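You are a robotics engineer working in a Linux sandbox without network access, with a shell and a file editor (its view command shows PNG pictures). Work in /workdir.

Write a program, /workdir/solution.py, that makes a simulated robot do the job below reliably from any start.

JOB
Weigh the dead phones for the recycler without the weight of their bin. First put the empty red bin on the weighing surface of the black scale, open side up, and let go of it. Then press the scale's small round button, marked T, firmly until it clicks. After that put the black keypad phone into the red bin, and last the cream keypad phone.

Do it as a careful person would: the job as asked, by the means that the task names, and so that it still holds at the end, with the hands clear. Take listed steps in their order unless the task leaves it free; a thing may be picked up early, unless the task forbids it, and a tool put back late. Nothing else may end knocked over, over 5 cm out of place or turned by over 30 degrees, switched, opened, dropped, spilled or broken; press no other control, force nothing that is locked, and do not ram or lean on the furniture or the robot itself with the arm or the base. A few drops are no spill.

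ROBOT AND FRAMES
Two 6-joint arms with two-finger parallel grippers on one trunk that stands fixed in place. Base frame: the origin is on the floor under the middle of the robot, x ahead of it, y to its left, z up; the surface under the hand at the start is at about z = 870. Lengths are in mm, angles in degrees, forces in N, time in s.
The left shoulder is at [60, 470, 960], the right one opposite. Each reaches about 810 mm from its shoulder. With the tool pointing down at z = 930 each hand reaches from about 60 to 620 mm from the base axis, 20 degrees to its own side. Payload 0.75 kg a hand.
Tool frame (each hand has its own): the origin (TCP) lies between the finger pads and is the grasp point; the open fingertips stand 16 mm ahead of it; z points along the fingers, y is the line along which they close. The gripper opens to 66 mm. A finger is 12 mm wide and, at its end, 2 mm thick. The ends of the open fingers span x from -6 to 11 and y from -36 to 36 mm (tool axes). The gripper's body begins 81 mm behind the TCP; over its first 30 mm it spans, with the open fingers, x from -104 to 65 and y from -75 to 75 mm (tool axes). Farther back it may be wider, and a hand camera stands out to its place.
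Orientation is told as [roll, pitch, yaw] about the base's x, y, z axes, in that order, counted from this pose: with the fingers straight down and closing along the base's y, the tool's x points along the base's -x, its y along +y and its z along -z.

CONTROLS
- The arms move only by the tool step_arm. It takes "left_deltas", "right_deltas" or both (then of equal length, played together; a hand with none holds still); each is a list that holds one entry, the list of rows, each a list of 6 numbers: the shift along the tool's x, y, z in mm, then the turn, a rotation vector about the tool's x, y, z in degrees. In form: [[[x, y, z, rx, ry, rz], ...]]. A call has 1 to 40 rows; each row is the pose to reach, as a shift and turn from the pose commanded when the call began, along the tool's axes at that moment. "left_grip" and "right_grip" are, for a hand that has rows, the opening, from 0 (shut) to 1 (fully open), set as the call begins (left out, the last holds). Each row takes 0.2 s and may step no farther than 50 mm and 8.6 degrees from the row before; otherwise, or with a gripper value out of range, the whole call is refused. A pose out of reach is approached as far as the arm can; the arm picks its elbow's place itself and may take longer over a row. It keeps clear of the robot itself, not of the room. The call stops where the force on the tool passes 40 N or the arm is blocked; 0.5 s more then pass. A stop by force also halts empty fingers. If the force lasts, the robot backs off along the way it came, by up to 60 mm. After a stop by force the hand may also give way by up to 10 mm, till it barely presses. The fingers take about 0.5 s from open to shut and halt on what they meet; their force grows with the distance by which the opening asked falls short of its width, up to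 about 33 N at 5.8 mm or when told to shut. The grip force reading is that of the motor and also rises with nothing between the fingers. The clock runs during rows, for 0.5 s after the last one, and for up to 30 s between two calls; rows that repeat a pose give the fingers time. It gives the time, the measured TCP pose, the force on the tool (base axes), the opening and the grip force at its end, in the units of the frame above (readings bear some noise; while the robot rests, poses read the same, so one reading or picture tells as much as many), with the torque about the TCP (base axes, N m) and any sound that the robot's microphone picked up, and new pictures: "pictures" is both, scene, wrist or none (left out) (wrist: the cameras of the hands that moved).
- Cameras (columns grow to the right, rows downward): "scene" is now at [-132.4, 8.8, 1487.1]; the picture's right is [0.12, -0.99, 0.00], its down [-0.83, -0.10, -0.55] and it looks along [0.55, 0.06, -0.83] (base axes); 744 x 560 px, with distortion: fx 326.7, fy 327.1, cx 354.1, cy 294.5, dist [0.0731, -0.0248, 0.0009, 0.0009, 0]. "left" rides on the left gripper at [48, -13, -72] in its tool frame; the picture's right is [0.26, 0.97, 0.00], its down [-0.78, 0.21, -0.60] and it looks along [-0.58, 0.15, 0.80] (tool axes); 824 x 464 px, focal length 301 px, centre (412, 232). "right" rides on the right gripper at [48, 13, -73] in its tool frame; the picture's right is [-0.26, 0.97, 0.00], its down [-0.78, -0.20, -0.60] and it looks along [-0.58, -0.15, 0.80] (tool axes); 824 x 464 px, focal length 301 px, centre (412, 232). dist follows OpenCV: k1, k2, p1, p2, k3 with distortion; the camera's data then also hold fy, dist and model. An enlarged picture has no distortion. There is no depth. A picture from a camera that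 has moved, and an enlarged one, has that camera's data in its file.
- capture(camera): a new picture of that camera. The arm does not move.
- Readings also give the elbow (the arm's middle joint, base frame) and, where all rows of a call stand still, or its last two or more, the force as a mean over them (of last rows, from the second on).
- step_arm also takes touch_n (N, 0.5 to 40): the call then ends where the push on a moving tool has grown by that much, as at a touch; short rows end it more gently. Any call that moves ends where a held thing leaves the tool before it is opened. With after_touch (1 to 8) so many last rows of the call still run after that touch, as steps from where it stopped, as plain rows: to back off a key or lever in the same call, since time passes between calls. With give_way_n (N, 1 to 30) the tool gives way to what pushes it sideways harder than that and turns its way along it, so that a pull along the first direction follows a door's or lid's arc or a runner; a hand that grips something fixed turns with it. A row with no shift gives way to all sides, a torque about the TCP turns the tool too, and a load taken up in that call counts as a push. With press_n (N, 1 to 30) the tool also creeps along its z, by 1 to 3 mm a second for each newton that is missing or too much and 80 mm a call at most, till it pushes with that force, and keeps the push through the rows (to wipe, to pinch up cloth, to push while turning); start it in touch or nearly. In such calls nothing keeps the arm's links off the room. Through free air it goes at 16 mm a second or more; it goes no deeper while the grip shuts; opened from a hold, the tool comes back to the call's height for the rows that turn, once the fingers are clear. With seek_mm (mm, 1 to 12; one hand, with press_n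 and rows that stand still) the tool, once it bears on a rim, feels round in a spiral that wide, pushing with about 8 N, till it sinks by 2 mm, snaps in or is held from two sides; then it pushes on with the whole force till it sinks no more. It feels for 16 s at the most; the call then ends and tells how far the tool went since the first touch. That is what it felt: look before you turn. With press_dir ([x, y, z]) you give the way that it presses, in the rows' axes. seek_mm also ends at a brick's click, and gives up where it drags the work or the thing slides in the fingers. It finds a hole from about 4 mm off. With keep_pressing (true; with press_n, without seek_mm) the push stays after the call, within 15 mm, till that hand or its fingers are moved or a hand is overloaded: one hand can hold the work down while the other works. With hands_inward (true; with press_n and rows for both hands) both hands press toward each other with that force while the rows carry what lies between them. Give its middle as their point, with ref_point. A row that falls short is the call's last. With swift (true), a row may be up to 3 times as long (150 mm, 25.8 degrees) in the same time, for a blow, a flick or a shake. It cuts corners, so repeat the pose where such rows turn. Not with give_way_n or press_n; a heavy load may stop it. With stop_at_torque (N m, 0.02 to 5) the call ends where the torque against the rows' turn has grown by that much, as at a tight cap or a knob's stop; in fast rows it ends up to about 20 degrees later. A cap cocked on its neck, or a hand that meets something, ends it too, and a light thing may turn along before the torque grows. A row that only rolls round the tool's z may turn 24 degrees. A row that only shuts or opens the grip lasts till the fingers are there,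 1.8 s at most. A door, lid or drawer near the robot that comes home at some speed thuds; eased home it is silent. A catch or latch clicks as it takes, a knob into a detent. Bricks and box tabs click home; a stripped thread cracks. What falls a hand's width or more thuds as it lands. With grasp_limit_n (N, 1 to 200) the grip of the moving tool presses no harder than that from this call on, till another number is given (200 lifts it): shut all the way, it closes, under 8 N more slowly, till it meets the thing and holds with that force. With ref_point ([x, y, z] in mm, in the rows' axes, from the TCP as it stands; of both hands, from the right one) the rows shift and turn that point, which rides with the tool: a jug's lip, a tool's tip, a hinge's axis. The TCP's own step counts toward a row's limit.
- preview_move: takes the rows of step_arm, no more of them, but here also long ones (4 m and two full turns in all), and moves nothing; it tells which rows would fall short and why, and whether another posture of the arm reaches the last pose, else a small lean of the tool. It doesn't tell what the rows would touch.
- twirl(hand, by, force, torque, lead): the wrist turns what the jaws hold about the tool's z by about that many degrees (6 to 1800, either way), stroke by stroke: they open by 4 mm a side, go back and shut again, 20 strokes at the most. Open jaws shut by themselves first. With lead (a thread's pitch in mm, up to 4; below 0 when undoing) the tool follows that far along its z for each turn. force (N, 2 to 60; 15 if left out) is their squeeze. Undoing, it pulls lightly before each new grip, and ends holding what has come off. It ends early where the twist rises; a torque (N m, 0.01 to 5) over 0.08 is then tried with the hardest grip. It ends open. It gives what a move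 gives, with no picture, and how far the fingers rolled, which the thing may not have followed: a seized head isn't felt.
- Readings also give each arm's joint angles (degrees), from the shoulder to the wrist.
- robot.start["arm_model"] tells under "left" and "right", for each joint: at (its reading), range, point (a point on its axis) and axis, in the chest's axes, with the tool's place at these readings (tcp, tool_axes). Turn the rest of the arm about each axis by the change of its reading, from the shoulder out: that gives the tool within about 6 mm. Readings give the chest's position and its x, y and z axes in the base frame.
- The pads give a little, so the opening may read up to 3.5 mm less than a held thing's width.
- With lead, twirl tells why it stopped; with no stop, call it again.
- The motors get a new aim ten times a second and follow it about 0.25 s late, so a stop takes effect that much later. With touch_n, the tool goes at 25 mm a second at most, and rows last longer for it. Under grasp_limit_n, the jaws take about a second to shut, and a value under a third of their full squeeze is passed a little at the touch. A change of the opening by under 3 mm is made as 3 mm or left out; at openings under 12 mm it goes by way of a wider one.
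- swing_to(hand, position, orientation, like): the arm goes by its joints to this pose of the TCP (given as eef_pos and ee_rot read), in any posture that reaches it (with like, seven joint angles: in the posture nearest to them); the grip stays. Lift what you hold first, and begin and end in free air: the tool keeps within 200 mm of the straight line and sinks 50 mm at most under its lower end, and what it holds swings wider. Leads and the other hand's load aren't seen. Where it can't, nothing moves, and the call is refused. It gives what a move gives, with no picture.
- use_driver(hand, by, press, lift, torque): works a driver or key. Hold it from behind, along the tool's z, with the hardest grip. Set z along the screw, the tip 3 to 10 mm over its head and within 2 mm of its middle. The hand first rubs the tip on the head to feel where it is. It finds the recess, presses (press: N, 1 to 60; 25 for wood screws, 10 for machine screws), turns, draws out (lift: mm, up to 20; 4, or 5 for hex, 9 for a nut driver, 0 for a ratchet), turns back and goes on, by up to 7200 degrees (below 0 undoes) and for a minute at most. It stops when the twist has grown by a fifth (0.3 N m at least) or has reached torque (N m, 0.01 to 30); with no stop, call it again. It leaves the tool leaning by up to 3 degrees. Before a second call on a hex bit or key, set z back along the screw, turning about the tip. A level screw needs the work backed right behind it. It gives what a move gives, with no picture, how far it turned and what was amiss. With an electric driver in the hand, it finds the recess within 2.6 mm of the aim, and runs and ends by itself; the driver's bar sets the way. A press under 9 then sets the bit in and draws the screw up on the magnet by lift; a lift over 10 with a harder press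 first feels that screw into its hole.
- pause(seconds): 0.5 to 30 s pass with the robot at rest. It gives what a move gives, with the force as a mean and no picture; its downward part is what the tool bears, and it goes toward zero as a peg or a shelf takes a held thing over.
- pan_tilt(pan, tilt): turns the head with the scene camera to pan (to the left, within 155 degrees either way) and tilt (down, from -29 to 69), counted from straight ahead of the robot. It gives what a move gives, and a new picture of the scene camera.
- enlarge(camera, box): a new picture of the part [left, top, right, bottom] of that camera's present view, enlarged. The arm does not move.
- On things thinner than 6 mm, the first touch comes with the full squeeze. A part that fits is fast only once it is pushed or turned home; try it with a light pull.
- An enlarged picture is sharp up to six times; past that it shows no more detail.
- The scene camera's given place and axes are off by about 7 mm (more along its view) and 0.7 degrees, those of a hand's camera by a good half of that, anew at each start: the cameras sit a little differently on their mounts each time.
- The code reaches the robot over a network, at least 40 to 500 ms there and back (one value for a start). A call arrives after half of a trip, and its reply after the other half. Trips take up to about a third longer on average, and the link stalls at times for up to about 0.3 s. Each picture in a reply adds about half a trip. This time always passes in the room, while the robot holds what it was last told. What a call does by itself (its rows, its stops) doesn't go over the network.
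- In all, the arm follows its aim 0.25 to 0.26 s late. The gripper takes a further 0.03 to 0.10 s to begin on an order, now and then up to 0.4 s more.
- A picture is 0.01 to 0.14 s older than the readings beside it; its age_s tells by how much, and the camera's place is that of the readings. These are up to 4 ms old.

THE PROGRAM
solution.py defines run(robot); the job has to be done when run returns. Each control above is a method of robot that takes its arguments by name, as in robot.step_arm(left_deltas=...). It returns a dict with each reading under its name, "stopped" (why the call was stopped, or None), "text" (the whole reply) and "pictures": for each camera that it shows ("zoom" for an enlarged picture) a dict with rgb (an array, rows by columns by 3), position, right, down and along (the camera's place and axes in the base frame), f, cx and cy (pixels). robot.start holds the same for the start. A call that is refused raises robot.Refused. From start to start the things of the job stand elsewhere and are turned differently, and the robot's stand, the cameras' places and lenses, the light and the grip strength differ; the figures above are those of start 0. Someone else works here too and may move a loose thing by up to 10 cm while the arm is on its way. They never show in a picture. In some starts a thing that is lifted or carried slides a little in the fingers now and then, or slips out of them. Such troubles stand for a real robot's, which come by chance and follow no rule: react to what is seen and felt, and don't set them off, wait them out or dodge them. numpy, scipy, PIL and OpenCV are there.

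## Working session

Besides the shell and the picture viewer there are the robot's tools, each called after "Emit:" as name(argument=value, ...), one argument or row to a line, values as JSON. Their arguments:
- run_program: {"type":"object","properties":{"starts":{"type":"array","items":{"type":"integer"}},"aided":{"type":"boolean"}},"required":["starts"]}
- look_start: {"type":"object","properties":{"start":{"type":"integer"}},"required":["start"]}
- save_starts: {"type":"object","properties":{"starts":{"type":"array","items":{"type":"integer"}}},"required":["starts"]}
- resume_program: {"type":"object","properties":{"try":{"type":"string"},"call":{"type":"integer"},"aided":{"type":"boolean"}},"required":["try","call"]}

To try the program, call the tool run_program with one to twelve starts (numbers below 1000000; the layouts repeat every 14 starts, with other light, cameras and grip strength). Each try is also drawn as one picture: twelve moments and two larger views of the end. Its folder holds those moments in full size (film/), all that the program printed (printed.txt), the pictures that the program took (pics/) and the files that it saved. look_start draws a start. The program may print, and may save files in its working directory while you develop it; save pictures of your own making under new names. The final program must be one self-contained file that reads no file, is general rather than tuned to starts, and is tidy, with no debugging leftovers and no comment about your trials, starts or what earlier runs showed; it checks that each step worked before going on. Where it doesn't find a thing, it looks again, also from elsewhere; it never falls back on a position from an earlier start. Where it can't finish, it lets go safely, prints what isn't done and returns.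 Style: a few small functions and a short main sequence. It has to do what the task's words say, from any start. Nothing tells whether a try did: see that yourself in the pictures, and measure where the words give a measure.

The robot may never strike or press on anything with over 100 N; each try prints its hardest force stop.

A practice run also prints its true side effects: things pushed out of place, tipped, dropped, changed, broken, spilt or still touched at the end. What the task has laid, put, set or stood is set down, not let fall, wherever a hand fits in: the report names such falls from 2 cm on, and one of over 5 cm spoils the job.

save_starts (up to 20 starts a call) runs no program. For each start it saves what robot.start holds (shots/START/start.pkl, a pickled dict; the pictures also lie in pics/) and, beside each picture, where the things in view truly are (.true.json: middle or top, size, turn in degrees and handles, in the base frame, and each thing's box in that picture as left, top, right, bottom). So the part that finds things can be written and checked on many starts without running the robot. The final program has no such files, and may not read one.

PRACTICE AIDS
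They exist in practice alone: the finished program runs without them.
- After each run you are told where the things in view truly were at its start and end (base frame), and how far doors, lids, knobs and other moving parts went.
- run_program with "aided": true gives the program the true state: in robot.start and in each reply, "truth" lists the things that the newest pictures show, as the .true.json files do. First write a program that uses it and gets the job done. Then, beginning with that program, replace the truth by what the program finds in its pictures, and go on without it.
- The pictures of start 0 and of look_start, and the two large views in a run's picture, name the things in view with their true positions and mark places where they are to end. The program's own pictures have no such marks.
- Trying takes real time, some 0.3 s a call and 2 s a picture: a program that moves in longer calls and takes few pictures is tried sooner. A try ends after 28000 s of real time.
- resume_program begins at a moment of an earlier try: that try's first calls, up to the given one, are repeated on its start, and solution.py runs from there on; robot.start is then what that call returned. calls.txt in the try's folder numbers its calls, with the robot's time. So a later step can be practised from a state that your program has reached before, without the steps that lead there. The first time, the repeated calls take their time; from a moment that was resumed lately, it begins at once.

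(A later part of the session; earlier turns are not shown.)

View /workdir/v/a.jpg

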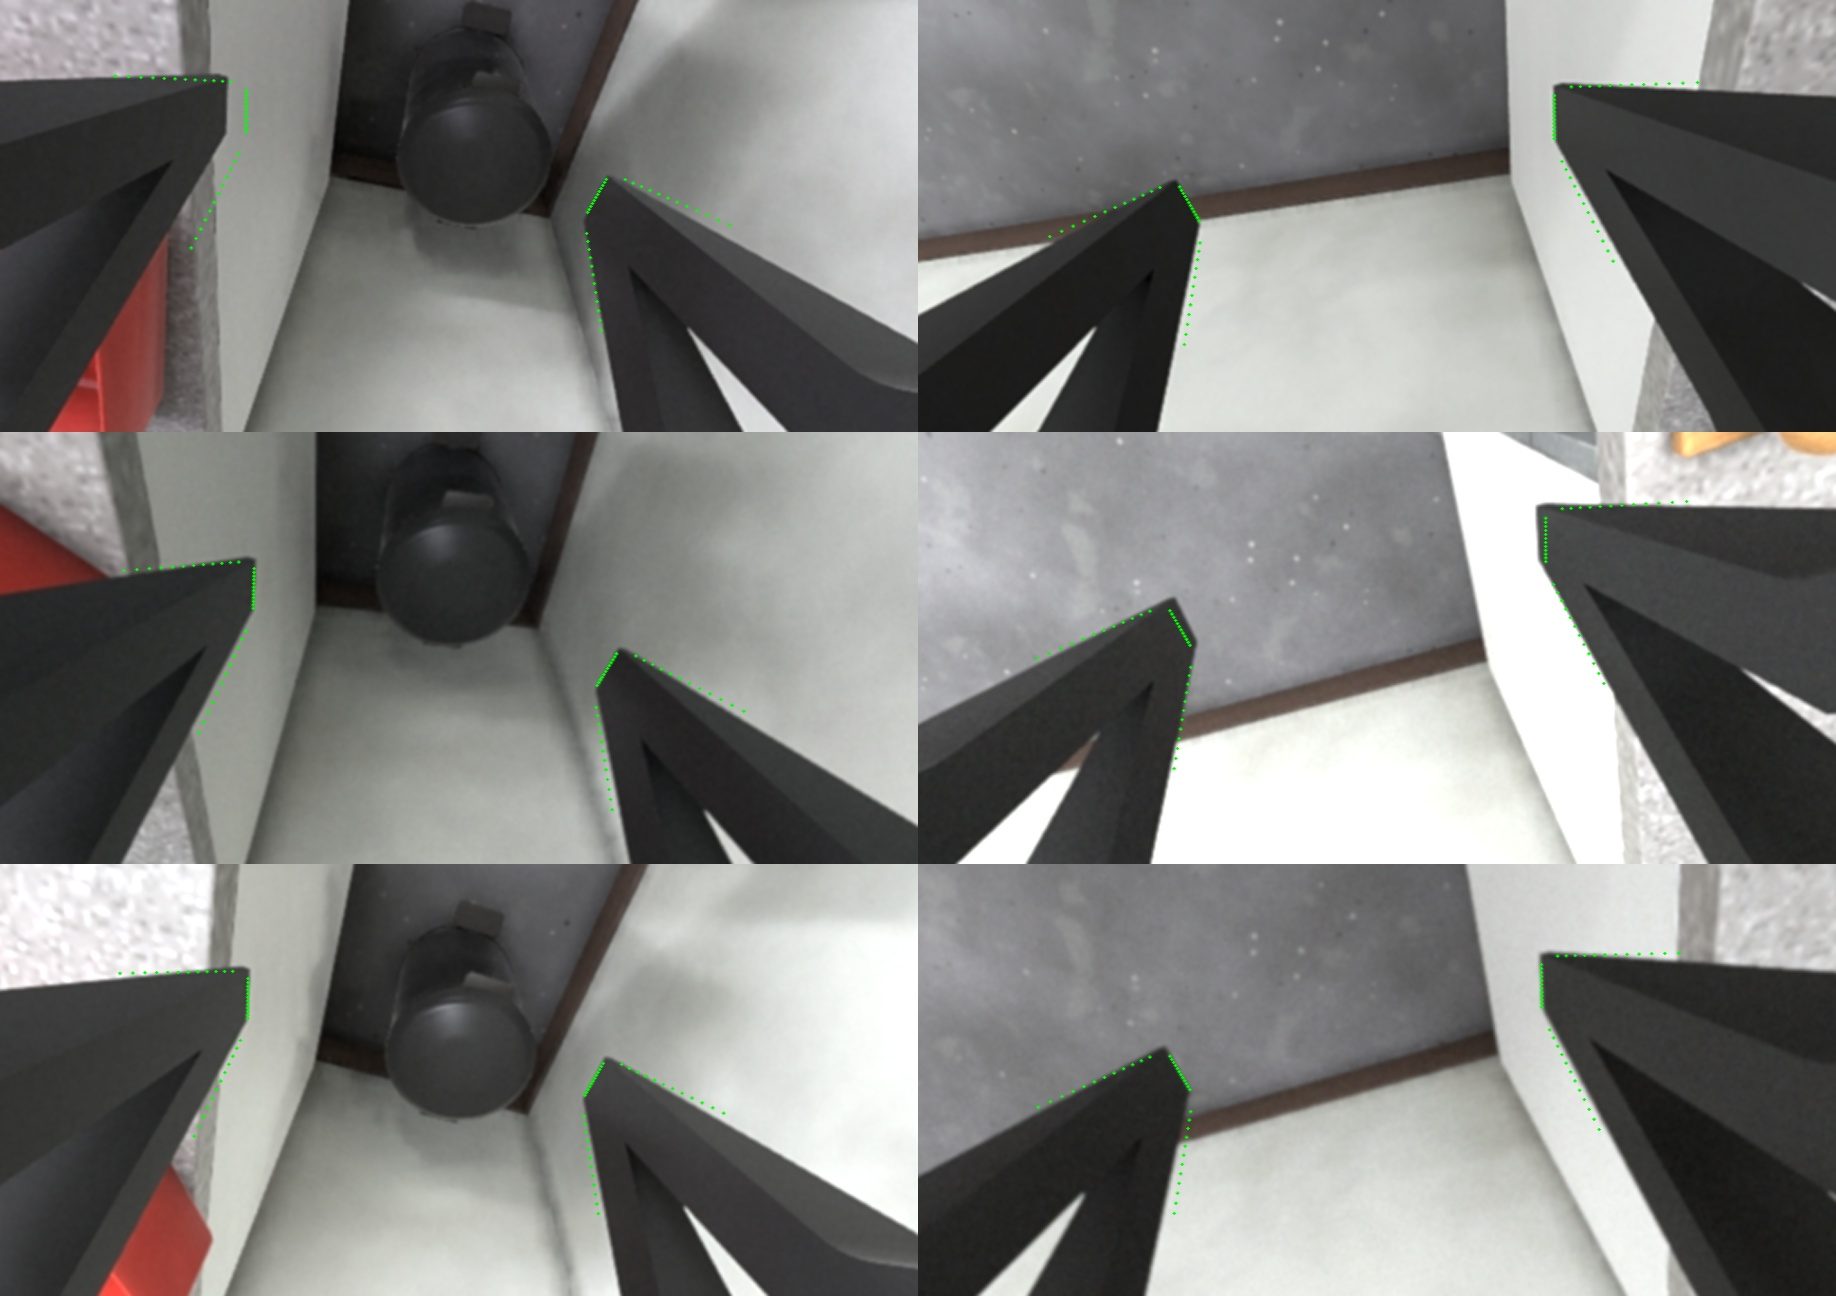

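```bash
cd /workdir && ls -la . src v runs && cat src/a_model.py && cat src/b_vision.py
```

```text
.:
total 88
drwxr-xr-x  8 agent agent 4096 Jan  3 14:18 .
drwxr-xr-x 22 root  root  4096 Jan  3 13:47 ..
-rw-r--r--  1 agent agent 1479 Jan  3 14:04 an2.py
-rw-r--r--  1 agent agent  842 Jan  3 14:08 an3.py
-rw-r--r--  1 agent agent 1328 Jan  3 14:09 an4.py
-rw-r--r--  1 agent agent 1497 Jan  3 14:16 an5.py
-rw-r--r--  1 agent agent 1060 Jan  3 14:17 an6.py
-rw-r--r--  1 agent agent  836 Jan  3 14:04 ana.py
-rw-r--r--  1 agent agent 1526 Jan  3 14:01 devlib.py
-rw-r--r--  1 agent agent 1286 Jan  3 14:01 e1.py
-rw-r--r--  1 agent agent 1017 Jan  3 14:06 e2.py
-rw-r--r--  1 agent agent 2007 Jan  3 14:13 e3.py
-rw-r--r--  1 agent agent  418 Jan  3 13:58 mont.py
drwxr-xr-x  2 agent agent 4096 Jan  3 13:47 pics
drwxr-xr-x 11 agent agent 4096 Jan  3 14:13 runs
drwxr-xr-x 22 agent agent 4096 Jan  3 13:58 shots
-rw-r--r--  1 agent agent 3533 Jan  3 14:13 solution.py
drwxr-xr-x  2 agent agent 4096 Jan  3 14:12 src
drwxr-xr-x  3 agent agent 4096 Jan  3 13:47 start0
-rw-r--r--  1 agent agent 1223 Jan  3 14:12 t1.py
-rw-r--r--  1 agent agent 1550 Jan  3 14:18 t2.py
drwxr-xr-x  2 agent agent 4096 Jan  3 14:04 v

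runs:
total 44
drwxr-xr-x 11 agent agent 4096 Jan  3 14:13 .
drwxr-xr-x  8 agent agent 4096 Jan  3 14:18 ..
drwxr-xr-x  4 agent agent 4096 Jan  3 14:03 002_start0
drwxr-xr-x  4 agent agent 4096 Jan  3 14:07 003_start3
drwxr-xr-x  4 agent agent 4096 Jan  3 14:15 004_start15
drwxr-xr-x  4 agent agent 4096 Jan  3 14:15 004_start16
drwxr-xr-x  4 agent agent 4096 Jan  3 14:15 004_start18
drwxr-xr-x  4 agent agent 4096 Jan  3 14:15 004_start19
drwxr-xr-x  4 agent agent 4096 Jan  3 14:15 004_start21
drwxr-xr-x  4 agent agent 4096 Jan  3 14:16 004_start22
drwxr-xr-x  4 agent agent 4096 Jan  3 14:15 004_start23

src:
total 28
drwxr-xr-x 2 agent agent 4096 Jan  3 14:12 .
drwxr-xr-x 8 agent agent 4096 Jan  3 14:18 ..
-rw-r--r-- 1 agent agent 5600 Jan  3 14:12 a_model.py
-rw-r--r-- 1 agent agent 9991 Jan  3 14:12 b_vision.py

v:
total 2796
drwxr-xr-x 2 agent agent   4096 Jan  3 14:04 .
drwxr-xr-x 8 agent agent   4096 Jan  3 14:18 ..
-rw-r--r-- 1 agent agent 339825 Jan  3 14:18 a.jpg
-rw-r--r-- 1 agent agent 642254 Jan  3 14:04 a.png
-rw-r--r-- 1 agent agent 175377 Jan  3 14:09 b.jpg
-rw-r--r-- 1 agent agent 600312 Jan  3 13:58 m0.jpg
-rw-r--r-- 1 agent agent 532825 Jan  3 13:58 m1.jpg
-rw-r--r-- 1 agent agent 555454 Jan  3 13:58 m2.jpg
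"""Put the red bin on the scale, tare it, then put the black and the cream phone in the bin.

Lengths are in mm and angles in degrees. The head camera surveys the counter; close to each
target the hand camera measures how far the hand really is from where its motors report it.
"""
from dataclasses import dataclass, field, replace

import cv2
import numpy as np
from scipy.ndimage import map_coordinates
from scipy.optimize import differential_evolution
from scipy.spatial.transform import Rotation

COUNTER_Z = 870.0
UP = np.array([0.0, 0.0, 1.0])

# Extent along the thing's own x, y and z, then the radius of its corners.
SHAPES = {
    "bin": (150, 200, 90, 10),
    "scale": (220, 170, 18, 20),
    "black phone": (108, 47, 14, 9),
    "cream phone": (90, 36, 12, 8),
    "stamp": (40, 56, 78, 18),
    "cabinet": (160, 392, 296, 2),
}
# Marks on top faces: middle x and y, then extent along x and y.
DISPLAY = (-86, 0, 24, 60)
SCREEN = (19.5, 0, 38, 29.5)
# Points of the scale in its own frame, whose x points away from the display.
BUTTON = np.array([-86.0, -55.0, 21.0])
PAN = np.array([18.0, 0.0, 18.0])
# The middle between the fingertips, in the tool frame.
TIP = np.array([3.0, 0.0, 16.0])


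class Trouble(Exception):
    """A step did not work and has to be tried anew."""


# ---------------------------------------------------------------- geometry

def turn(vector):
    return Rotation.from_rotvec(vector, degrees=True).as_matrix()


def turn_of(matrix):
    return Rotation.from_matrix(matrix).as_rotvec(degrees=True)


def wrap(angle, period=360.0):
    return (angle + period / 2) % period - period / 2


def heading(vector):
    return np.degrees(np.arctan2(vector[..., 1], vector[..., 0]))


def unit(vector):
    return vector / (np.linalg.norm(vector, axis=-1, keepdims=True) + 1e-9)


def outline(length, width, radius, spacing=3.0):
    """Points round a rounded rectangle in the plane z = 0, and their outward normals."""
    points, normals = [], []
    corners = np.array([[1, -1, 0], [1, 1, 0], [-1, 1, 0], [-1, -1, 0]]) * [length / 2 - radius, width / 2 - radius, 0]
    for side in range(4):
        first, last = corners[side], corners[(side + 1) % 4]
        count = max(2, int(np.linalg.norm(last - first) / spacing))
        angles = np.r_[np.zeros(count), np.linspace(0, 90, int(radius / 2) + 2)[1:-1]] + 90 * side
        middles = np.linspace(first, last, count)[np.minimum(np.arange(len(angles)), count - 1)]
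        normals.append(turn(angles[:, None] * UP)[:, :, 0])
        points.append(middles + radius * normals[-1])
    return np.vstack(points), np.vstack(normals)


@dataclass
class Thing:
    """A known shape standing upright, with the middle of its foot at place."""
    name: str
    place: np.ndarray
    yaw: float = 0.0
    marked: bool = True

    @property
    def size(self):
        return np.array(SHAPES[self.name][:3], float)

    @property
    def axes(self):
        return turn(self.yaw * UP)

    @property
    def mark(self):
        return {"scale": DISPLAY, "cream phone": SCREEN}.get(self.name) if self.marked else None

    def world(self, points):
        return points @ self.axes.T + self.place

    def local(self, points):
        return (points - self.place) @ self.axes

    def shell(self, spacing=8.0):
        """Points round the foot and round the top, in the thing's own frame."""
        length, width, height, radius = SHAPES[self.name]
        ring = outline(length, width, radius, spacing)[0]
        return np.vstack([ring, ring + height * UP])

    def outside(self, points):
        """How far points lie outside the footprint; below zero they lie within it."""
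        radius = SHAPES[self.name][3]
        over = np.abs(self.local(points)[..., :2]) - (self.size[:2] / 2 - radius)
        along, across = over[..., 0], over[..., 1]
        return (np.hypot(np.maximum(along, 0), np.maximum(across, 0))
                + np.minimum(np.maximum(along, across), 0) - radius)

    def distance(self, points):
        """Signed distance of points from the body; of the bin only the walls count."""
        beside = self.outside(points)
        if self.name == "bin":
            beside = np.abs(beside + 1.5) - 1.5
        above = points[..., 2] - self.place[2] - self.size[2]
        return np.hypot(np.maximum(beside, 0), np.maximum(above, 0)) + np.minimum(np.maximum(beside, above), 0)


def block(near, far):
    """Eight corners of a tapered block, from two sections (z, x from, x to, y from, y to)."""
    return np.array([[s[1 + i], s[3 + j], s[0]] for s in (near, far) for i in (0, 1) for j in (0, 1)], float)


def finger_blocks(opening):
    sections = [(16, -2.5, 8, 0, 1.5), (-33, -21, 21, 4, 22), (-48, -27, 28, 5, 26), (-72, -20, 20, 6, 26)]
    blocks = [block(*pair) + [0, opening / 2, 0] for pair in zip(sections, sections[1:])]
    return blocks + [part * [1, -1, 1] for part in blocks]


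def body_blocks(side):
    """The slide, the two cameras and the wrist; side is 1 for the left hand and -1 for the right."""
    return [block((-72, -20, 20, -75, 75), (-99, -30, 30, -75, 75)),
            block((-69, 38, 62, 2, 24), (-92, 20, 65, 2, 24)) * [1, -side, 1],
            block((-92, -110, -60, -22, 22), (-135, -112, -30, -22, 22)),
            block((-99, -36, 30, -30, 30), (-230, -36, 36, -34, 34))]


def edge_points(blocks, spacing=9.0):
    pairs = [(i, i | bit) for i in range(8) for bit in (1, 2, 4) if not i & bit]
    return np.vstack([np.linspace(part[i], part[j], 2 + int(np.linalg.norm(part[i] - part[j]) / spacing))
                      for part in blocks for i, j in pairs])


# ---------------------------------------------------------------- vision

@dataclass
class View:
    """An undistorted picture with its camera's pose and a mask of the pixels to trust."""
    rgb: np.ndarray
    eye: np.ndarray
    axes: np.ndarray
    focal: float
    centre: np.ndarray
    clear: np.ndarray

    @classmethod
    def of(cls, picture, balance=1.0):
        rgb = cv2.GaussianBlur(np.float32(picture["rgb"] * balance), (0, 0), 0.8)
        axes = Rotation.from_matrix(np.column_stack([picture[k] for k in ("right", "down", "along")])).as_matrix()
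        return cls(rgb, np.array(picture["position"], float), axes, picture["f"],
                   np.array([picture["cx"], picture["cy"]]) - 0.5, np.ones(rgb.shape[:2], np.uint8))

    def pixels(self, points):
        seen = (points - self.eye) @ self.axes
        return np.clip(seen[..., :2] / np.maximum(seen[..., 2:], 0.5) * self.focal + self.centre, -3e4, 3e4)

    def sample(self, image, pixels):
        pixels = np.float32(pixels)
        return cv2.remap(image, pixels[..., 0], pixels[..., 1], cv2.INTER_LINEAR)

    def without(self, bodies, margin=4):
        """The same view, with the pixels covered by these convex bodies no longer trusted."""
        clear = self.clear.copy()
        for points in bodies:
            points = points[(points - self.eye) @ self.axes[:, 2] > 1]
            if len(points) > 2:
                hull = cv2.convexHull(np.int32(self.pixels(points)))
                cv2.fillConvexPoly(clear, hull, 0)
                cv2.polylines(clear, [hull], True, 0, 2 * margin)
        return replace(self, clear=clear)


def white_balance(picture):
    """Channel gains that make the greater part of a picture grey."""
    logs = np.log(picture["rgb"][::4, ::4].reshape(-1, 3) + 4.0)
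    return np.exp(-np.median(logs - logs.mean(axis=1, keepdims=True), axis=0))


def tone(rgb, name):
    """A map in which the named thing stands out from its surroundings."""
    red, green, blue = np.moveaxis(np.log(rgb + 8), -1, 0)
    if name == "bin":
        return np.clip((red - green - 0.45) / 0.3, 0, 1)
    if name == "stamp":
        return np.clip((green - blue - 0.15) / 0.15, 0, 1) * (red > green + 0.1)
    if name == "cabinet":
        frame = np.clip((blue - red - 0.3) / 0.2, 0, 1)
        return cv2.morphologyEx(frame, cv2.MORPH_CLOSE, np.ones((rgb.shape[1] // 9 | 1,) * 2))
    return red + 0.7 * (red - blue) if name == "cream phone" else -green


def template(thing, eye, cell):
    """How a thing looks when the picture is spread on the plane of its top, and where that counts."""
    top = thing.place + thing.size[2] * UP
    shell = thing.world(thing.shell())
    spread = eye + (shell - eye) * (top[2] - eye[2]) / (shell[:, 2:] - eye[2]) - top
    if thing.name == "cream phone":
        spread = spread[len(spread) // 2:]
    border = 14 if thing.size[0] < 120 else 24
    half = int((np.abs(spread[:, :2]).max() + border) / cell) + 1

    def drawn(points):
        image = np.zeros((2 * half + 1,) * 2, np.uint8)
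        hull = cv2.convexHull(np.int32((points[:, :2] / cell + half) * 16))
        return cv2.fillConvexPoly(image, hull, 1, shift=4)

    values = np.float32(drawn(spread))
    support = cv2.distanceTransform(1 - drawn(spread), cv2.DIST_L2, 3) <= border / cell
    if thing.mark:
        x, y, length, width = thing.mark
        values[drawn((outline(length, width, 0)[0] + [x, y, 0]) @ thing.axes.T) > 0] = -0.3 if thing.name == "scale" else -1.5
    return values * support, np.float32(support)


def search(view, guess, reach, turns):
    """The best match within reach of a guess, turned by one of turns, and its correlation."""
    cell = max(1.5, guess.size[:2].max() / 60)
    half = int((reach + guess.size[:2].max()) / cell)
    offsets = np.stack(np.meshgrid(*[np.arange(-half, half + 1) * cell] * 2, [0.0]), -1)[:, :, 0]
    pixels = view.pixels(guess.place + guess.size[2] * UP + offsets)
    known = np.float32(view.sample(np.float32(view.clear), pixels) > 0.99)
    image = view.sample(np.float32(tone(view.rgb, guess.name)), pixels) * known
    beyond = np.abs(offsets).max(axis=-1) > reach
    best = (guess, -1.0)
    for angle in turns:
        thing = replace(guess, yaw=guess.yaw + angle)
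        values, support = template(thing, view.eye, cell)
        count, mean, square, want, want_square, product = (
            cv2.filter2D(a, -1, b / support.sum(), borderType=cv2.BORDER_CONSTANT) for a, b in
            [(known, support), (image, support), (image ** 2, support),
             (known, values), (known, values ** 2), (image, values)])
        count = np.maximum(count, 0.05)
        mean, square, want, want_square, product = (m / count for m in (mean, square, want, want_square, product))
        spread = (np.abs(square - mean ** 2) + 0.01) * (np.abs(want_square - want ** 2) + 0.02)
        score = (product - mean * want) / np.sqrt(spread) * np.minimum(1, count / 0.6) ** 0.5
        score[beyond] = -1
        peak = np.unravel_index(score.argmax(), score.shape)
        if score[peak] > best[1]:
            best = (replace(thing, place=guess.place + offsets[peak]), float(score[peak]))
    return best


def thing_edges(thing, eye):
    """Points on a thing's visible edges, the edges' directions, and the way its tone falls across them."""
    length, width, height, radius = SHAPES[thing.name]
    points, normals = outline(length, width, radius)
    sight = thing.local(eye) - points - height * UP
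    facing = np.sum(sight * normals, axis=1, keepdims=True)
    grazing = unit(sight[:, 2:] * normals - facing * UP)
    bevel = 0.5 if thing.name == "bin" else 2.0
    if thing.name == "cream phone":
        grazing = np.where(facing > 0, unit(normals + 0.6 * UP), grazing)
    points = points + bevel * (grazing - normals) + np.where(grazing[:, 2:] < 0, bevel, height - bevel) * UP
    if thing.mark:
        x, y, length, width = thing.mark
        ring, outward = outline(length, width, 0, 1.5)
        straight = np.abs(ring[:, :2] / [length / 2, width / 2]).min(axis=1) < 0.85
        points = np.vstack([points, ring[straight] + [x, y, height]])
        normals = np.vstack([normals, -outward[straight]])
    normals = normals @ thing.axes.T
    return thing.world(points), np.cross(UP, normals), normals


def edge_offsets(view, name, points, along, outward, span):
    """Pixels of the points, the normals there, and offset and strength of the nearest fitting edge."""
    pixels = view.pixels(points)
    normals = unit(view.pixels(points + 0.1 * along) - pixels)[:, ::-1] * [1, -1]
    normals *= np.sign(np.sum(normals * (view.pixels(points + 0.1 * outward) - pixels), axis=1, keepdims=True))
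    steps = np.arange(-span - 1, span + 1.25, 0.5)
    lines = pixels[:, None] + steps[:, None] * normals[:, None]
    rgb = view.sample(view.rgb, lines)
    mix = {"bin": (1, -1, 0), "cream phone": (1.7, 0, -0.7), "cabinet": (-1, 0, 1)}.get(name, (-0.3, -0.4, -0.3))
    profile = rgb @ np.array(mix) / (rgb.mean(axis=(1, 2))[:, None] + 10)
    trusted = view.sample(np.float32(view.clear), lines) > 0.99
    fall = (profile[:, :-4] - profile[:, 4:]) * (trusted[:, :-4] & trusted[:, 4:])
    steps = steps[2:-2]
    peak = np.clip((fall * np.exp(-0.5 * (steps / span) ** 2)).argmax(axis=1), 1, len(steps) - 2)
    before, strength, after = (fall[np.arange(len(peak)), peak + k] for k in (-1, 0, 1))
    nudge = np.clip(0.25 * (after - before) / np.maximum(2 * strength - before - after, 1e-3), -0.75, 0.75)
    seen = trusted[:, len(trusted[0]) // 2 - 4:len(trusted[0]) // 2 + 5].all(axis=1)
    return pixels, normals, steps[peak] + nudge, np.clip(strength / 0.15 - 0.3, 0, 1) * seen, seen


def align(view, name, edges, pivot, leeway):
    """The turn about pivot and the shift that lay edges on the picture, and the share of them that fit.

    leeway holds the likely size of the three turns and of the three shifts.
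    """
    points, along, outward = edges
    change = np.zeros(6)

    def moved(by):
        return (points - pivot) @ turn(by[:3] * leeway[:3]).T + pivot + by[3:] * leeway[3:]

    for span in (16, 10, 6, 4, 3, 3):
        pixels, normals, offsets, weight, seen = edge_offsets(view, name, moved(change), along, outward, span)
        slopes = np.column_stack([np.sum((view.pixels(moved(change + 0.01 * e)) - pixels) * normals, axis=1) / 0.01
                                  for e in np.eye(6)])
        step = np.zeros(6)
        for _ in range(5):
            miss = offsets - slopes @ step
            weighted = slopes.T * weight / (1 + (miss / (0.25 * span)) ** 2) ** 2 / 6
            step = np.linalg.solve(weighted @ slopes + np.eye(6), weighted @ offsets - change)
        change += step
    fitting = np.sum((np.abs(miss) < 1.5) & (weight > 0.3)) / max(seen.sum(), 30)
    return turn(change[:3] * leeway[:3]), change[3:] * leeway[3:], fitting


def locate(view, guess, reach, turns):
    """A thing's pose as the head camera sees it, and how well it matches."""
    thing, _ = search(view, guess, reach, turns)
    thing, score = search(view, thing, 25, (-6, -3, 0, 3, 6))
    if thing.name != "stamp":
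        leeway = np.array([0.01, 0.01, 4, 6, 6, 0.01])
        rotation, shift, _ = align(view, thing.name, thing_edges(thing, view.eye), thing.place, leeway)
        thing = replace(thing, place=thing.place + shift * [1, 1, 0], yaw=thing.yaw + turn_of(rotation)[2])
    return thing, score


def fingertip_edges(opening):
    """The outline of both fingertips as the hand camera sees it, in the tool frame."""
    corners = np.array(FINGER_OUTLINE) + [0, opening / 2, 0]
    points = np.vstack([np.linspace(a, b, 16)[2:-2] for a, b in zip(corners, corners[1:])])
    along = np.repeat(unit(np.diff(corners, axis=0)), 12, axis=0)
    outward = np.repeat([[1.0, 0, 0.5], [0, -1.0, 0], [-0.5, -1.0, 0]], 12, axis=0)
    return [np.vstack([part, part * [1, -1, 1]]) for part in (points, along, outward)]

FINGER_OUTLINE=[(15,12.5,-10),(8,0.5,16),(-2.5,0,16),(-12.5,2,-10)]
```

```bash
cd /workdir && cat devlib.py && cat e3.py && cat an5.py && cat t1.py && cat t2.py && cat mont.py && cat ana.py
```

```text
import pickle, time
import numpy as np, cv2
from scipy.spatial.transform import Rotation as Rot
R0=np.diag([-1.,1,-1])
LOG=[]
class D:
    def __init__(s,robot):
        s.r=robot; s.last=robot.start; s.n=0; s.log('start',{},robot.start)
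    def log(s,name,kw,r):
        LOG.append((name,kw,r)); 
    def call(s,name,**kw):
        r=getattr(s.r,name)(**kw); s.n+=1
        if 'left_eef_pos' in r or 'right_eef_pos' in r: s.last={**s.last,**r}
        s.log(name,kw,r); return r
    def save(s): pickle.dump(LOG,open('log.pkl','wb'))
    def pose(s,h):
        return np.array(s.last[h+'_eef_pos'],float), Rot.from_euler('xyz',s.last[h+'_ee_rot'],degrees=True).as_matrix()@R0
    def rows(s,h,p,R,step=30,turn=7):
        p0,Ra=s.pose(h); d=Ra.T@(np.array(p,float)-p0); w=np.degrees(Rot.from_matrix(Ra.T@R).as_rotvec())
        n=int(max(1,np.ceil(np.linalg.norm(d)/step),np.ceil(np.linalg.norm(w)/turn)))
        return [[float(v) for v in np.r_[d,w]*(k+1)/n] for k in range(n)]
    def go(s,h,p,R,step=30,grip=None,**kw):
        a={h+'_deltas':[s.rows(h,p,R,step)]}
        if grip is not None: a[h+'_grip']=grip
        r=s.call('step_arm',**a,**kw)
        q,Q=s.pose(h)
        print(s.n,h,'t',r['time_s'],'aim',np.round(p,1),'err',np.round(q-p,1),'rerr',np.round(np.degrees(Rot.from_matrix(Q@R.T).as_rotvec()),1),'F',r[h+'_wrist_force'],'open',r[h+'_opening'],r[h+'_finger_force'],r['stopped'])
        return r
def ori(yaw,lean=0,roll=0):
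    return Rot.from_euler('ZYX',[yaw,-lean,roll],degrees=True).as_matrix()@R0
def reach(h,p,R,L=592):
    S=np.array([60,470 if h=='left' else -470,960.]); p=np.array(p,float)
    for k in range(60):
        w=p-200*R[:,2]
        if np.linalg.norm(w-S)<L: break
        ax=np.cross(-R[:,2],S-p); R=Rot.from_rotvec(ax/np.linalg.norm(ax),degrees=True).as_matrix()@R
    return R
def run(robot):
    d=D(robot)
    T={t['name']:t for t in robot.start['truth']}
    d.go('left',[260,440,1080],ori(0),pictures='wrist'); d.go('right',[260,-440,1080],ori(0),pictures='wrist')
    r=d.call('pan_tilt',pan=2,tilt=46); c=r['pictures']['scene']
    f=c['f']
    r=d.call('enlarge',camera='scene',box=[int(c['cx']-.68*f),int(c['cy']-.56*f),int(c['cx']+.68*f),int(c['cy']+.46*f)])
    T.update({t['name']:t for t in r['truth']})
    def go(h,p,R,**kw):
        R=reach(h,p,R); d.go(h,p,R); d.go(h,p,R,**kw)
    b=T['scrap bin']; best=None
    for k,half in enumerate([100,75,100,75]):
        a=np.radians(b['yaw']+90*k); n=np.array([np.cos(a),np.sin(a),0]); p=np.array(b['centre'])+half*n
        s=np.linalg.norm(p[:2]-[60,470])
        if best is None or s<best[0]: best=(s,p,(np.degrees(a)+90+20+90)%180-90-20)
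    for z in (1030,990): go('left',[*best[1][:2],z],ori(best[2]),pictures='wrist')
    bt=np.array(T['parts scale tare button']['centre'])
    go('left',[300,200,1060],ori(0))
    go('left',[bt[0]-20,bt[1]+40,1020],ori(-20,15),pictures='wrist')
    d.go('left',[260,440,1080],ori(0))
    go('right',[bt[0]-30,bt[1]-20,1020],ori(0,15),pictures='wrist')
    go('right',[bt[0]-15,bt[1],950],ori(0,18),pictures='wrist',grip=0)
    go('right',[bt[0]-20,bt[1]-20,1020],ori(0,15),grip=1)
    for n in ['cream keypad phone','black keypad phone']:
        t=T[n]; p=np.array(t['centre']); yaw=(t['yaw']+90-30+90)%180-90+30
        if p[0]>570: continue
        go('right',[p[0]-10,p[1],1020],ori(yaw))
        go('right',[p[0],p[1],960],ori(yaw),pictures='wrist')
        go('right',[p[0],p[1],925],ori(yaw,10),pictures='wrist')
        go('right',[p[0]-10,p[1],1020],ori(yaw))
    d.save()
from ana import *
import sys
def fk(m,q):
    R=np.eye(3); t=np.zeros(3)
    for j in range(7):
        a=np.array(m['axis'][j]);
        if not a.any(): continue
        Q=Rot.from_rotvec(a/np.linalg.norm(a)*(q[j]-m['at'][j]),degrees=True).as_matrix(); c=np.array(m['point'][j])
        t=t+R@(c-Q@c); R=R@Q
    return R@np.array(m['tcp'])+t+[0,0,960], R@np.array(m['tool_axes']).T
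from scipy.optimize import least_squares
idx=[0,1,3,4,5,6]
def ik(m,p,R,q0):
    def f(x):
        q=np.array(q0,float); q[idx]=x; a,B=fk(m,q)
        return np.r_[a-p,200*Rot.from_matrix(B@R.T).as_rotvec()]
    return least_squares(f,np.array(q0)[idx]).x
if __name__=='__main__':
  for s in sys.argv[1:]:
    L=pickle.load(open(f'runs/004_start{s}/log.pkl','rb')); st=L[0][2]
    for h in ['right']:
        m=st['arm_model'][h]; p,R=pose(st,h); qprev=np.array(st[h+'_joint angles'])[idx]
        P=np.array(m['point'])
        print(s,h,np.linalg.norm(P[3]-P[1]),np.linalg.norm(P[5]-P[3]),np.linalg.norm(P[5]-m['tcp']))
        for i,(n,kw,r) in enumerate(L):
            if h+'_deltas' not in kw: continue
            d=np.array(kw[h+'_deltas'][0][-1]); p=p+R@d[:3]; R=R@Rot.from_rotvec(d[3:],degrees=True).as_matrix()
            q=r[h+'_joint angles']; a,B=pose(r,h)
            qc=ik(m,p,R,q); qm=ik(m,a,B,q)
            with np.printoptions(precision=2): print(i,'lag',qc-qm,'dq',np.round(qm-qprev,1),'fkerr',np.round(np.linalg.norm(fk(m,q)[0]-a),1))
            qprev=qm
            if r['stopped']: break
import pickle,json,time
from mont import mont
exec(open('src/a_model.py').read()+open('src/b_vision.py').read())
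np.set_printoptions(precision=1,suppress=True,linewidth=200)
def draw(view,things):
    im=np.uint8(np.clip(view.rgb,0,255))[...,::-1].copy()
    im[view.clear==0]//=2
    for t in things:
        for p in view.pixels(thing_edges(t,view.eye)[0]): cv2.circle(im,tuple(np.int32(p*16)),10,(0,255,0),-1,cv2.LINE_AA,4)
    return im
if __name__=='__main__':
  ims=[]
  for f,i in [('runs/002_start0',4),('runs/003_start3',21)]:
    L=pickle.load(open(f+'/log.pkl','rb'))
    v=View.of(L[i][2]['pictures']['zoom'],white_balance(L[0][2]['pictures']['scene']))
    T=[]
    for n,g,tu in [('bin',(450,200),range(0,180,10)),('cabinet',(720,50),range(-20,21,5)),('scale',(450,0),range(-40,41,8)),('stamp',(400,-100),(0,)),('black phone',(450,-50),range(0,180,10)),('cream phone',(450,-50),range(0,360,10))]:
        t0=time.time()
        vv=v.without([t.world(t.shell()) for t in T],2) if 'phone' in n else v
        t,s=locate(vv,Thing(n,np.array([*g,870.])),300,tu)
        print(n,t.place,round(t.yaw,1),round(s,2),round(time.time()-t0,2)); T.append(t)
    ims.append(draw(v,T))
  cv2.imwrite('v/a.jpg',mont(ims,2))
from t1 import *
from scipy.optimize import least_squares
import ana
NM={'scrap bin':('bin',90),'parts scale':('scale',90),'black keypad phone':('black phone',90),'cream keypad phone':('cream phone',90),'rubber stamp':('stamp',90)}
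def truth(r):
    T={}
    for t in r['truth']:
        if t['name'] in NM:
            n,o=NM[t['name']]; T[n]=Thing(n,np.array([*t['centre'][:2],t['foot_top_z'][0]]),t['yaw']+o)
    return T
def toolview(r,h,bal):
    v=View.of(r['pictures'][h],bal); p,R=ana.pose(r,h)
    return replace(v,eye=R.T@(v.eye-p),axes=R.T@v.axes)
S=[15,16,18,19,21,22,23]
LG={s:pickle.load(open(f'runs/004_start{s}/log.pkl','rb')) for s in S}
if __name__=='__main__':
  ims=[]
  for s in S:
    L=LG[s]
    for h in ['left','right']:
        bal=white_balance(L[0][2]['pictures'][h]); o=[]
        for i,(n,kw,r) in enumerate(L):
            if h in r.get('pictures',{}) and r[h+'_opening']>60:
                v=toolview(r,h,bal); e=fingertip_edges(r[h+'_opening'])
                R,t,q=align(v,'fingers',e,TIP,np.array([.3,.3,.3,4,4,4]))
                o.append(f'{t} {q:.2f}')
                if i in (1,2) and len(ims)<8:
                    im=np.uint8(np.clip(v.rgb*1.5,0,255))[...,::-1]; im=cv2.resize(im[90:330,170:680],None,fx=1.8,fy=1.8,interpolation=cv2.INTER_CUBIC)
                    for p in v.pixels((e[0]-TIP)@R.T+TIP+t): cv2.circle(im,tuple(np.int32(((p-[170,90]+.5)*1.8-.5)*16)),16,(0,255,0),-1,cv2.LINE_AA,4)
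                    ims.append(im)
        print(s,h,' '.join(o))
  cv2.imwrite('v/a.jpg',mont(ims[:6],2))
import sys, cv2, numpy as np
def mont(ims, cols, labels=None):
    h=max(i.shape[0] for i in ims); w=max(i.shape[1] for i in ims)
    rows=(len(ims)+cols-1)//cols
    M=np.zeros((rows*h,cols*w,3),np.uint8)
    for k,i in enumerate(ims):
        i=i.copy()
        if labels: cv2.putText(i,str(labels[k]),(5,20),0,0.7,(0,255,255),2)
        M[k//cols*h:k//cols*h+i.shape[0],k%cols*w:k%cols*w+i.shape[1]]=i
    return M
import pickle, numpy as np, cv2, json
from scipy.spatial.transform import Rotation as Rot
from mont import mont
np.set_printoptions(precision=1,suppress=True,linewidth=200)
R0=np.diag([-1.,1,-1])
def camR(p): return np.array([p['right'],p['down'],p['along']],float).T
def proj(p,X):
    c=(np.asarray(X,float)-p['position'])@camR(p)
    return c[...,:2]/c[...,2:]*p['f']+[p['cx'],p['cy']]
def rect(p,c,yaw,z,w,h,s):
    u,v=np.meshgrid((np.arange(w*s)-w*s/2+.5)/s,-(np.arange(h*s)-h*s/2+.5)/s)
    a=np.radians(yaw); X=np.stack([c[0]+u*np.cos(a)-v*np.sin(a),c[1]+u*np.sin(a)+v*np.cos(a),z+0*u],-1)
    m=proj(p,X).astype(np.float32)
    return cv2.remap(p['rgb'],m[...,0],m[...,1],cv2.INTER_LINEAR)[...,::-1].copy()
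def pose(r,h): return np.array(r[h+'_eef_pos'],float), Rot.from_euler('xyz',r[h+'_ee_rot'],degrees=True).as_matrix()@R0
```

```bash
cd /workdir && python t2.py 2>&1 | cut -c1-220; cat shots/0/pics/000_scene.true.json | head -c 3000
```

```text
15 left [ 3.  -4.6 -0.4] 0.50 [ 2.  -2.5  3.9] 0.44 [ 0.6 -4.4 -1. ] 0.15 [ 3.1  4.4 -0.3] 0.28 [ 1.  -1.8  0.9] 0.15
15 right [1.8 1.9 0.2] 0.35 [ 3.3  2.6 -1.4] 0.53 [1.7 0.5 0.8] 0.26 [ 2.1  2.2 -1.3] 0.49 [ 2.9  2.8 -1.2] 0.53
16 left [-3.   0.9 -1.6] 0.49 [-3.1  1.1 -1.6] 0.51 [-0.7  0.7 -1.8] 0.65 [-3.1  0.8 -1.9] 0.49 [-1.   0.6 -1.4] 0.49
16 right [5.1 0.8 1. ] 0.39 [6.2 1.8 0.5] 0.49 [4.8 0.2 2.2] 0.24 [3.5 0.1 0.2] 0.33 [3.5 0.3 0.1] 0.29 [6.  1.8 0.2] 0.50 [6.  1.8 0.4] 0.51
18 left [-1.1 -1.1  0.5] 0.44 [-1.1 -1.5  2.5] 0.49 [-1.2 -1.8  2.8] 0.50 [-1.5 -1.6  2.5] 0.51 [-1.  -1.2  0.6] 0.35
18 right [ 1.6 -2.5  4.5] 0.44 [ 2.7  0.3 -1.3] 0.51 [ 1.8 -0.4  1. ] 0.29 [ 2.3  0.5 -0.5] 0.44 [ 2.4  0.2 -1. ] 0.51 [ 2.7  0.3 -1. ] 0.53 [ 3.   1.1 -2.1] 0.46
19 left [ 2.7 -2.3  3.2] 0.68 [ 2.5 -2.3 -0.4] 0.46 [ 2.5 -2.8 -0.3] 0.50 [ 2.5 -2.4 -0.6] 0.49 [ 2.5 -2.8 -1.8] 0.36
19 right [ 0.  -0.  -0.5] 0.50 [ 0.1  0.1 -0.6] 0.50 [ 0.2 -0.2 -0.6] 0.39 [-0.1 -1.   0.8] 0.50 [-0.1 -1.2  0.7] 0.50 [ 0.3 -0.1 -0.8] 0.50 [ 0.2 -0.9  0.5] 0.51
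21 left [1.8 0.9 0.9] 0.07 [ 2.  -0.7  0.7] 0.19 [ 2.  -0.7  0.8] 0.18 [ 1.9 -0.7  0.7] 0.18 [ 2.2 -0.5  0.3] 0.21
21 right [0.2 0.8 3.3] 0.54 [0.4 0.9 3. ] 0.53 [ 1.4  1.2 -1.2] 0.42 [0.7 0.3 0.8] 0.47 [0.1 0.5 3.4] 0.54 [0.1 0.7 3.5] 0.53 [0.3 0.7 3.3] 0.54
22 left [ 1.6 -3.1  1.3] 0.53 [ 1.6 -3.   1.3] 0.54 [ 2.4 -2.4 -0.7] 0.46 [ 2.8 -2.5 -0.8] 0.53 [ 2.6 -2.7 -1.3] 0.43
22 right [-0.2 -1.5  0.2] 0.31 [ 0.9 -0.1 -1.9] 0.56 [ 0.4 -1.2 -0.3] 0.33 [ 0.8 -0.5 -2.2] 0.53 [ 1.1 -0.1 -2. ] 0.51 [ 0.9 -0.3 -2. ] 0.49 [ 1.  -0.7 -2.1] 0.50
23 left [0.9 0.4 2.3] 0.53 [1.1 0.5 2.1] 0.51 [1.7 0.6 2.3] 0.35 [ 1.6 -0.1  0.9] 0.53 [ 2.7  0.3 -1.9] 0.39
23 right [ 2.7 -3.2  0.3] 0.33 [ 2.  -1.7 -2.3] 0.58 [ 2.5 -3.1 -0.4] 0.36 [ 1.5 -1.8 -2.6] 0.53 [ 1.4 -1.9 -2.4] 0.50 [ 2.7 -1.4 -2.5] 0.57 [ 1.7 -1.6 -2.2] 0.54
{"time_s": 0.0, "things": [{"name": "scrap bin", "centre": [340.0, 244.0, 915.0], "size": [200.0, 150.0, 90.0], "yaw": -154.0, "tilt": 0, "foot_top_z": [870.0, 960.0], "box": [232, 202, 321, 304]}, {"name": "parts scale pan", "top": [473.0, 34.0, 888.0], "size": [146.0, 140.0], "yaw": -83.0}, {"name": "parts scale tare button", "centre": [376.0, -33.0, 889.0], "handles": [[376.0, -33.0, 891.0]], "moves": "slides", "axis": [0.0, 0.0, -1.0], "now": -0.0, "shut_open": [0.0, 2.0], "box": [393, 255, 401, 262]}, {"name": "black keypad phone", "centre": [653.0, -164.0, 877.0], "size": [47.0, 108.0, 14.0], "yaw": -173.0, "tilt": 0, "foot_top_z": [870.0, 884.0], "box": [428, 183, 463, 199]}, {"name": "cream keypad phone", "centre": [446.0, -137.0, 876.0], "size": [36.0, 90.0, 12.0], "yaw": 48.0, "tilt": 0, "foot_top_z": [870.0, 882.0], "box": [423, 231, 456, 258]}, {"name": "rubber stamp", "centre": [322.0, -205.0, 909.0], "size": [62.0, 32.0, 78.0], "yaw": 99.0, "tilt": 0, "foot_top_z":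 [870.0, 948.0], "handles": [[322.0, -205.0, 931.0]], "box": [457, 266, 488, 295]}, {"name": "parts scale", "centre": [455.0, 32.0, 879.0], "size": [170.0, 220.0, 18.0], "yaw": -83.0, "tilt": 0, "foot_top_z": [870.0, 888.0], "box": [338, 203, 410, 269]}, {"name": "top left parts cabinet drawer", "centre": [704.0, 238.0, 1104.0], "handles": [[622.0, 228.0, 1121.0]], "moves": "slides", "axis": [-0.99, -0.12, 0.0], "now": 0.0, "shut_open": [0.0, 125.0], "box": [278, 70, 319, 111]}, {"name": "top second parts cabinet drawer", "centre": [716.0, 142.0, 1104.0], "handles": [[633.0, 132.0, 1121.0]], "moves": "slides", "axis": [-0.99, -0.12, 0.0], "now": 0.0, "shut_open": [0.0, 125.0], "box": [319, 70, 361, 114]}, {"name": "middle left parts cabinet drawer", "centre": [704.0, 238.0, 1007.0], "handles": [[622.0, 228.0, 1024.0]], "moves": "slides", "axis": [-0.99, -0.12, 0.0], "now": 0.0, "shut_open": [0.0, 125.0], "box": [286, 129, 323, 152]}, {"name": "middle second parts cabinet drawer", "centre": [716.0, 142.0, 1007.0], "handles": [[633.0, 132.0, 1024.0]], "moves": "slides", "axis": [-0.99, -0.12, 0.0], "now": 0.0, "shut_open": [0.0, 125.0], "box": [323, 118, 360, 153]}, {"name": "top third parts cabinet drawer", "centre": [727.0, 46.0, 1104.0], "handles": [[644.0, 36.0, 1121.0]], "moves": "slides", "axis": [-0.99, -0.12, 0.0], "now": 0.0, "shut_open": [0.0, 125.0], "box": [363, 70, 407, 114]}]}
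```

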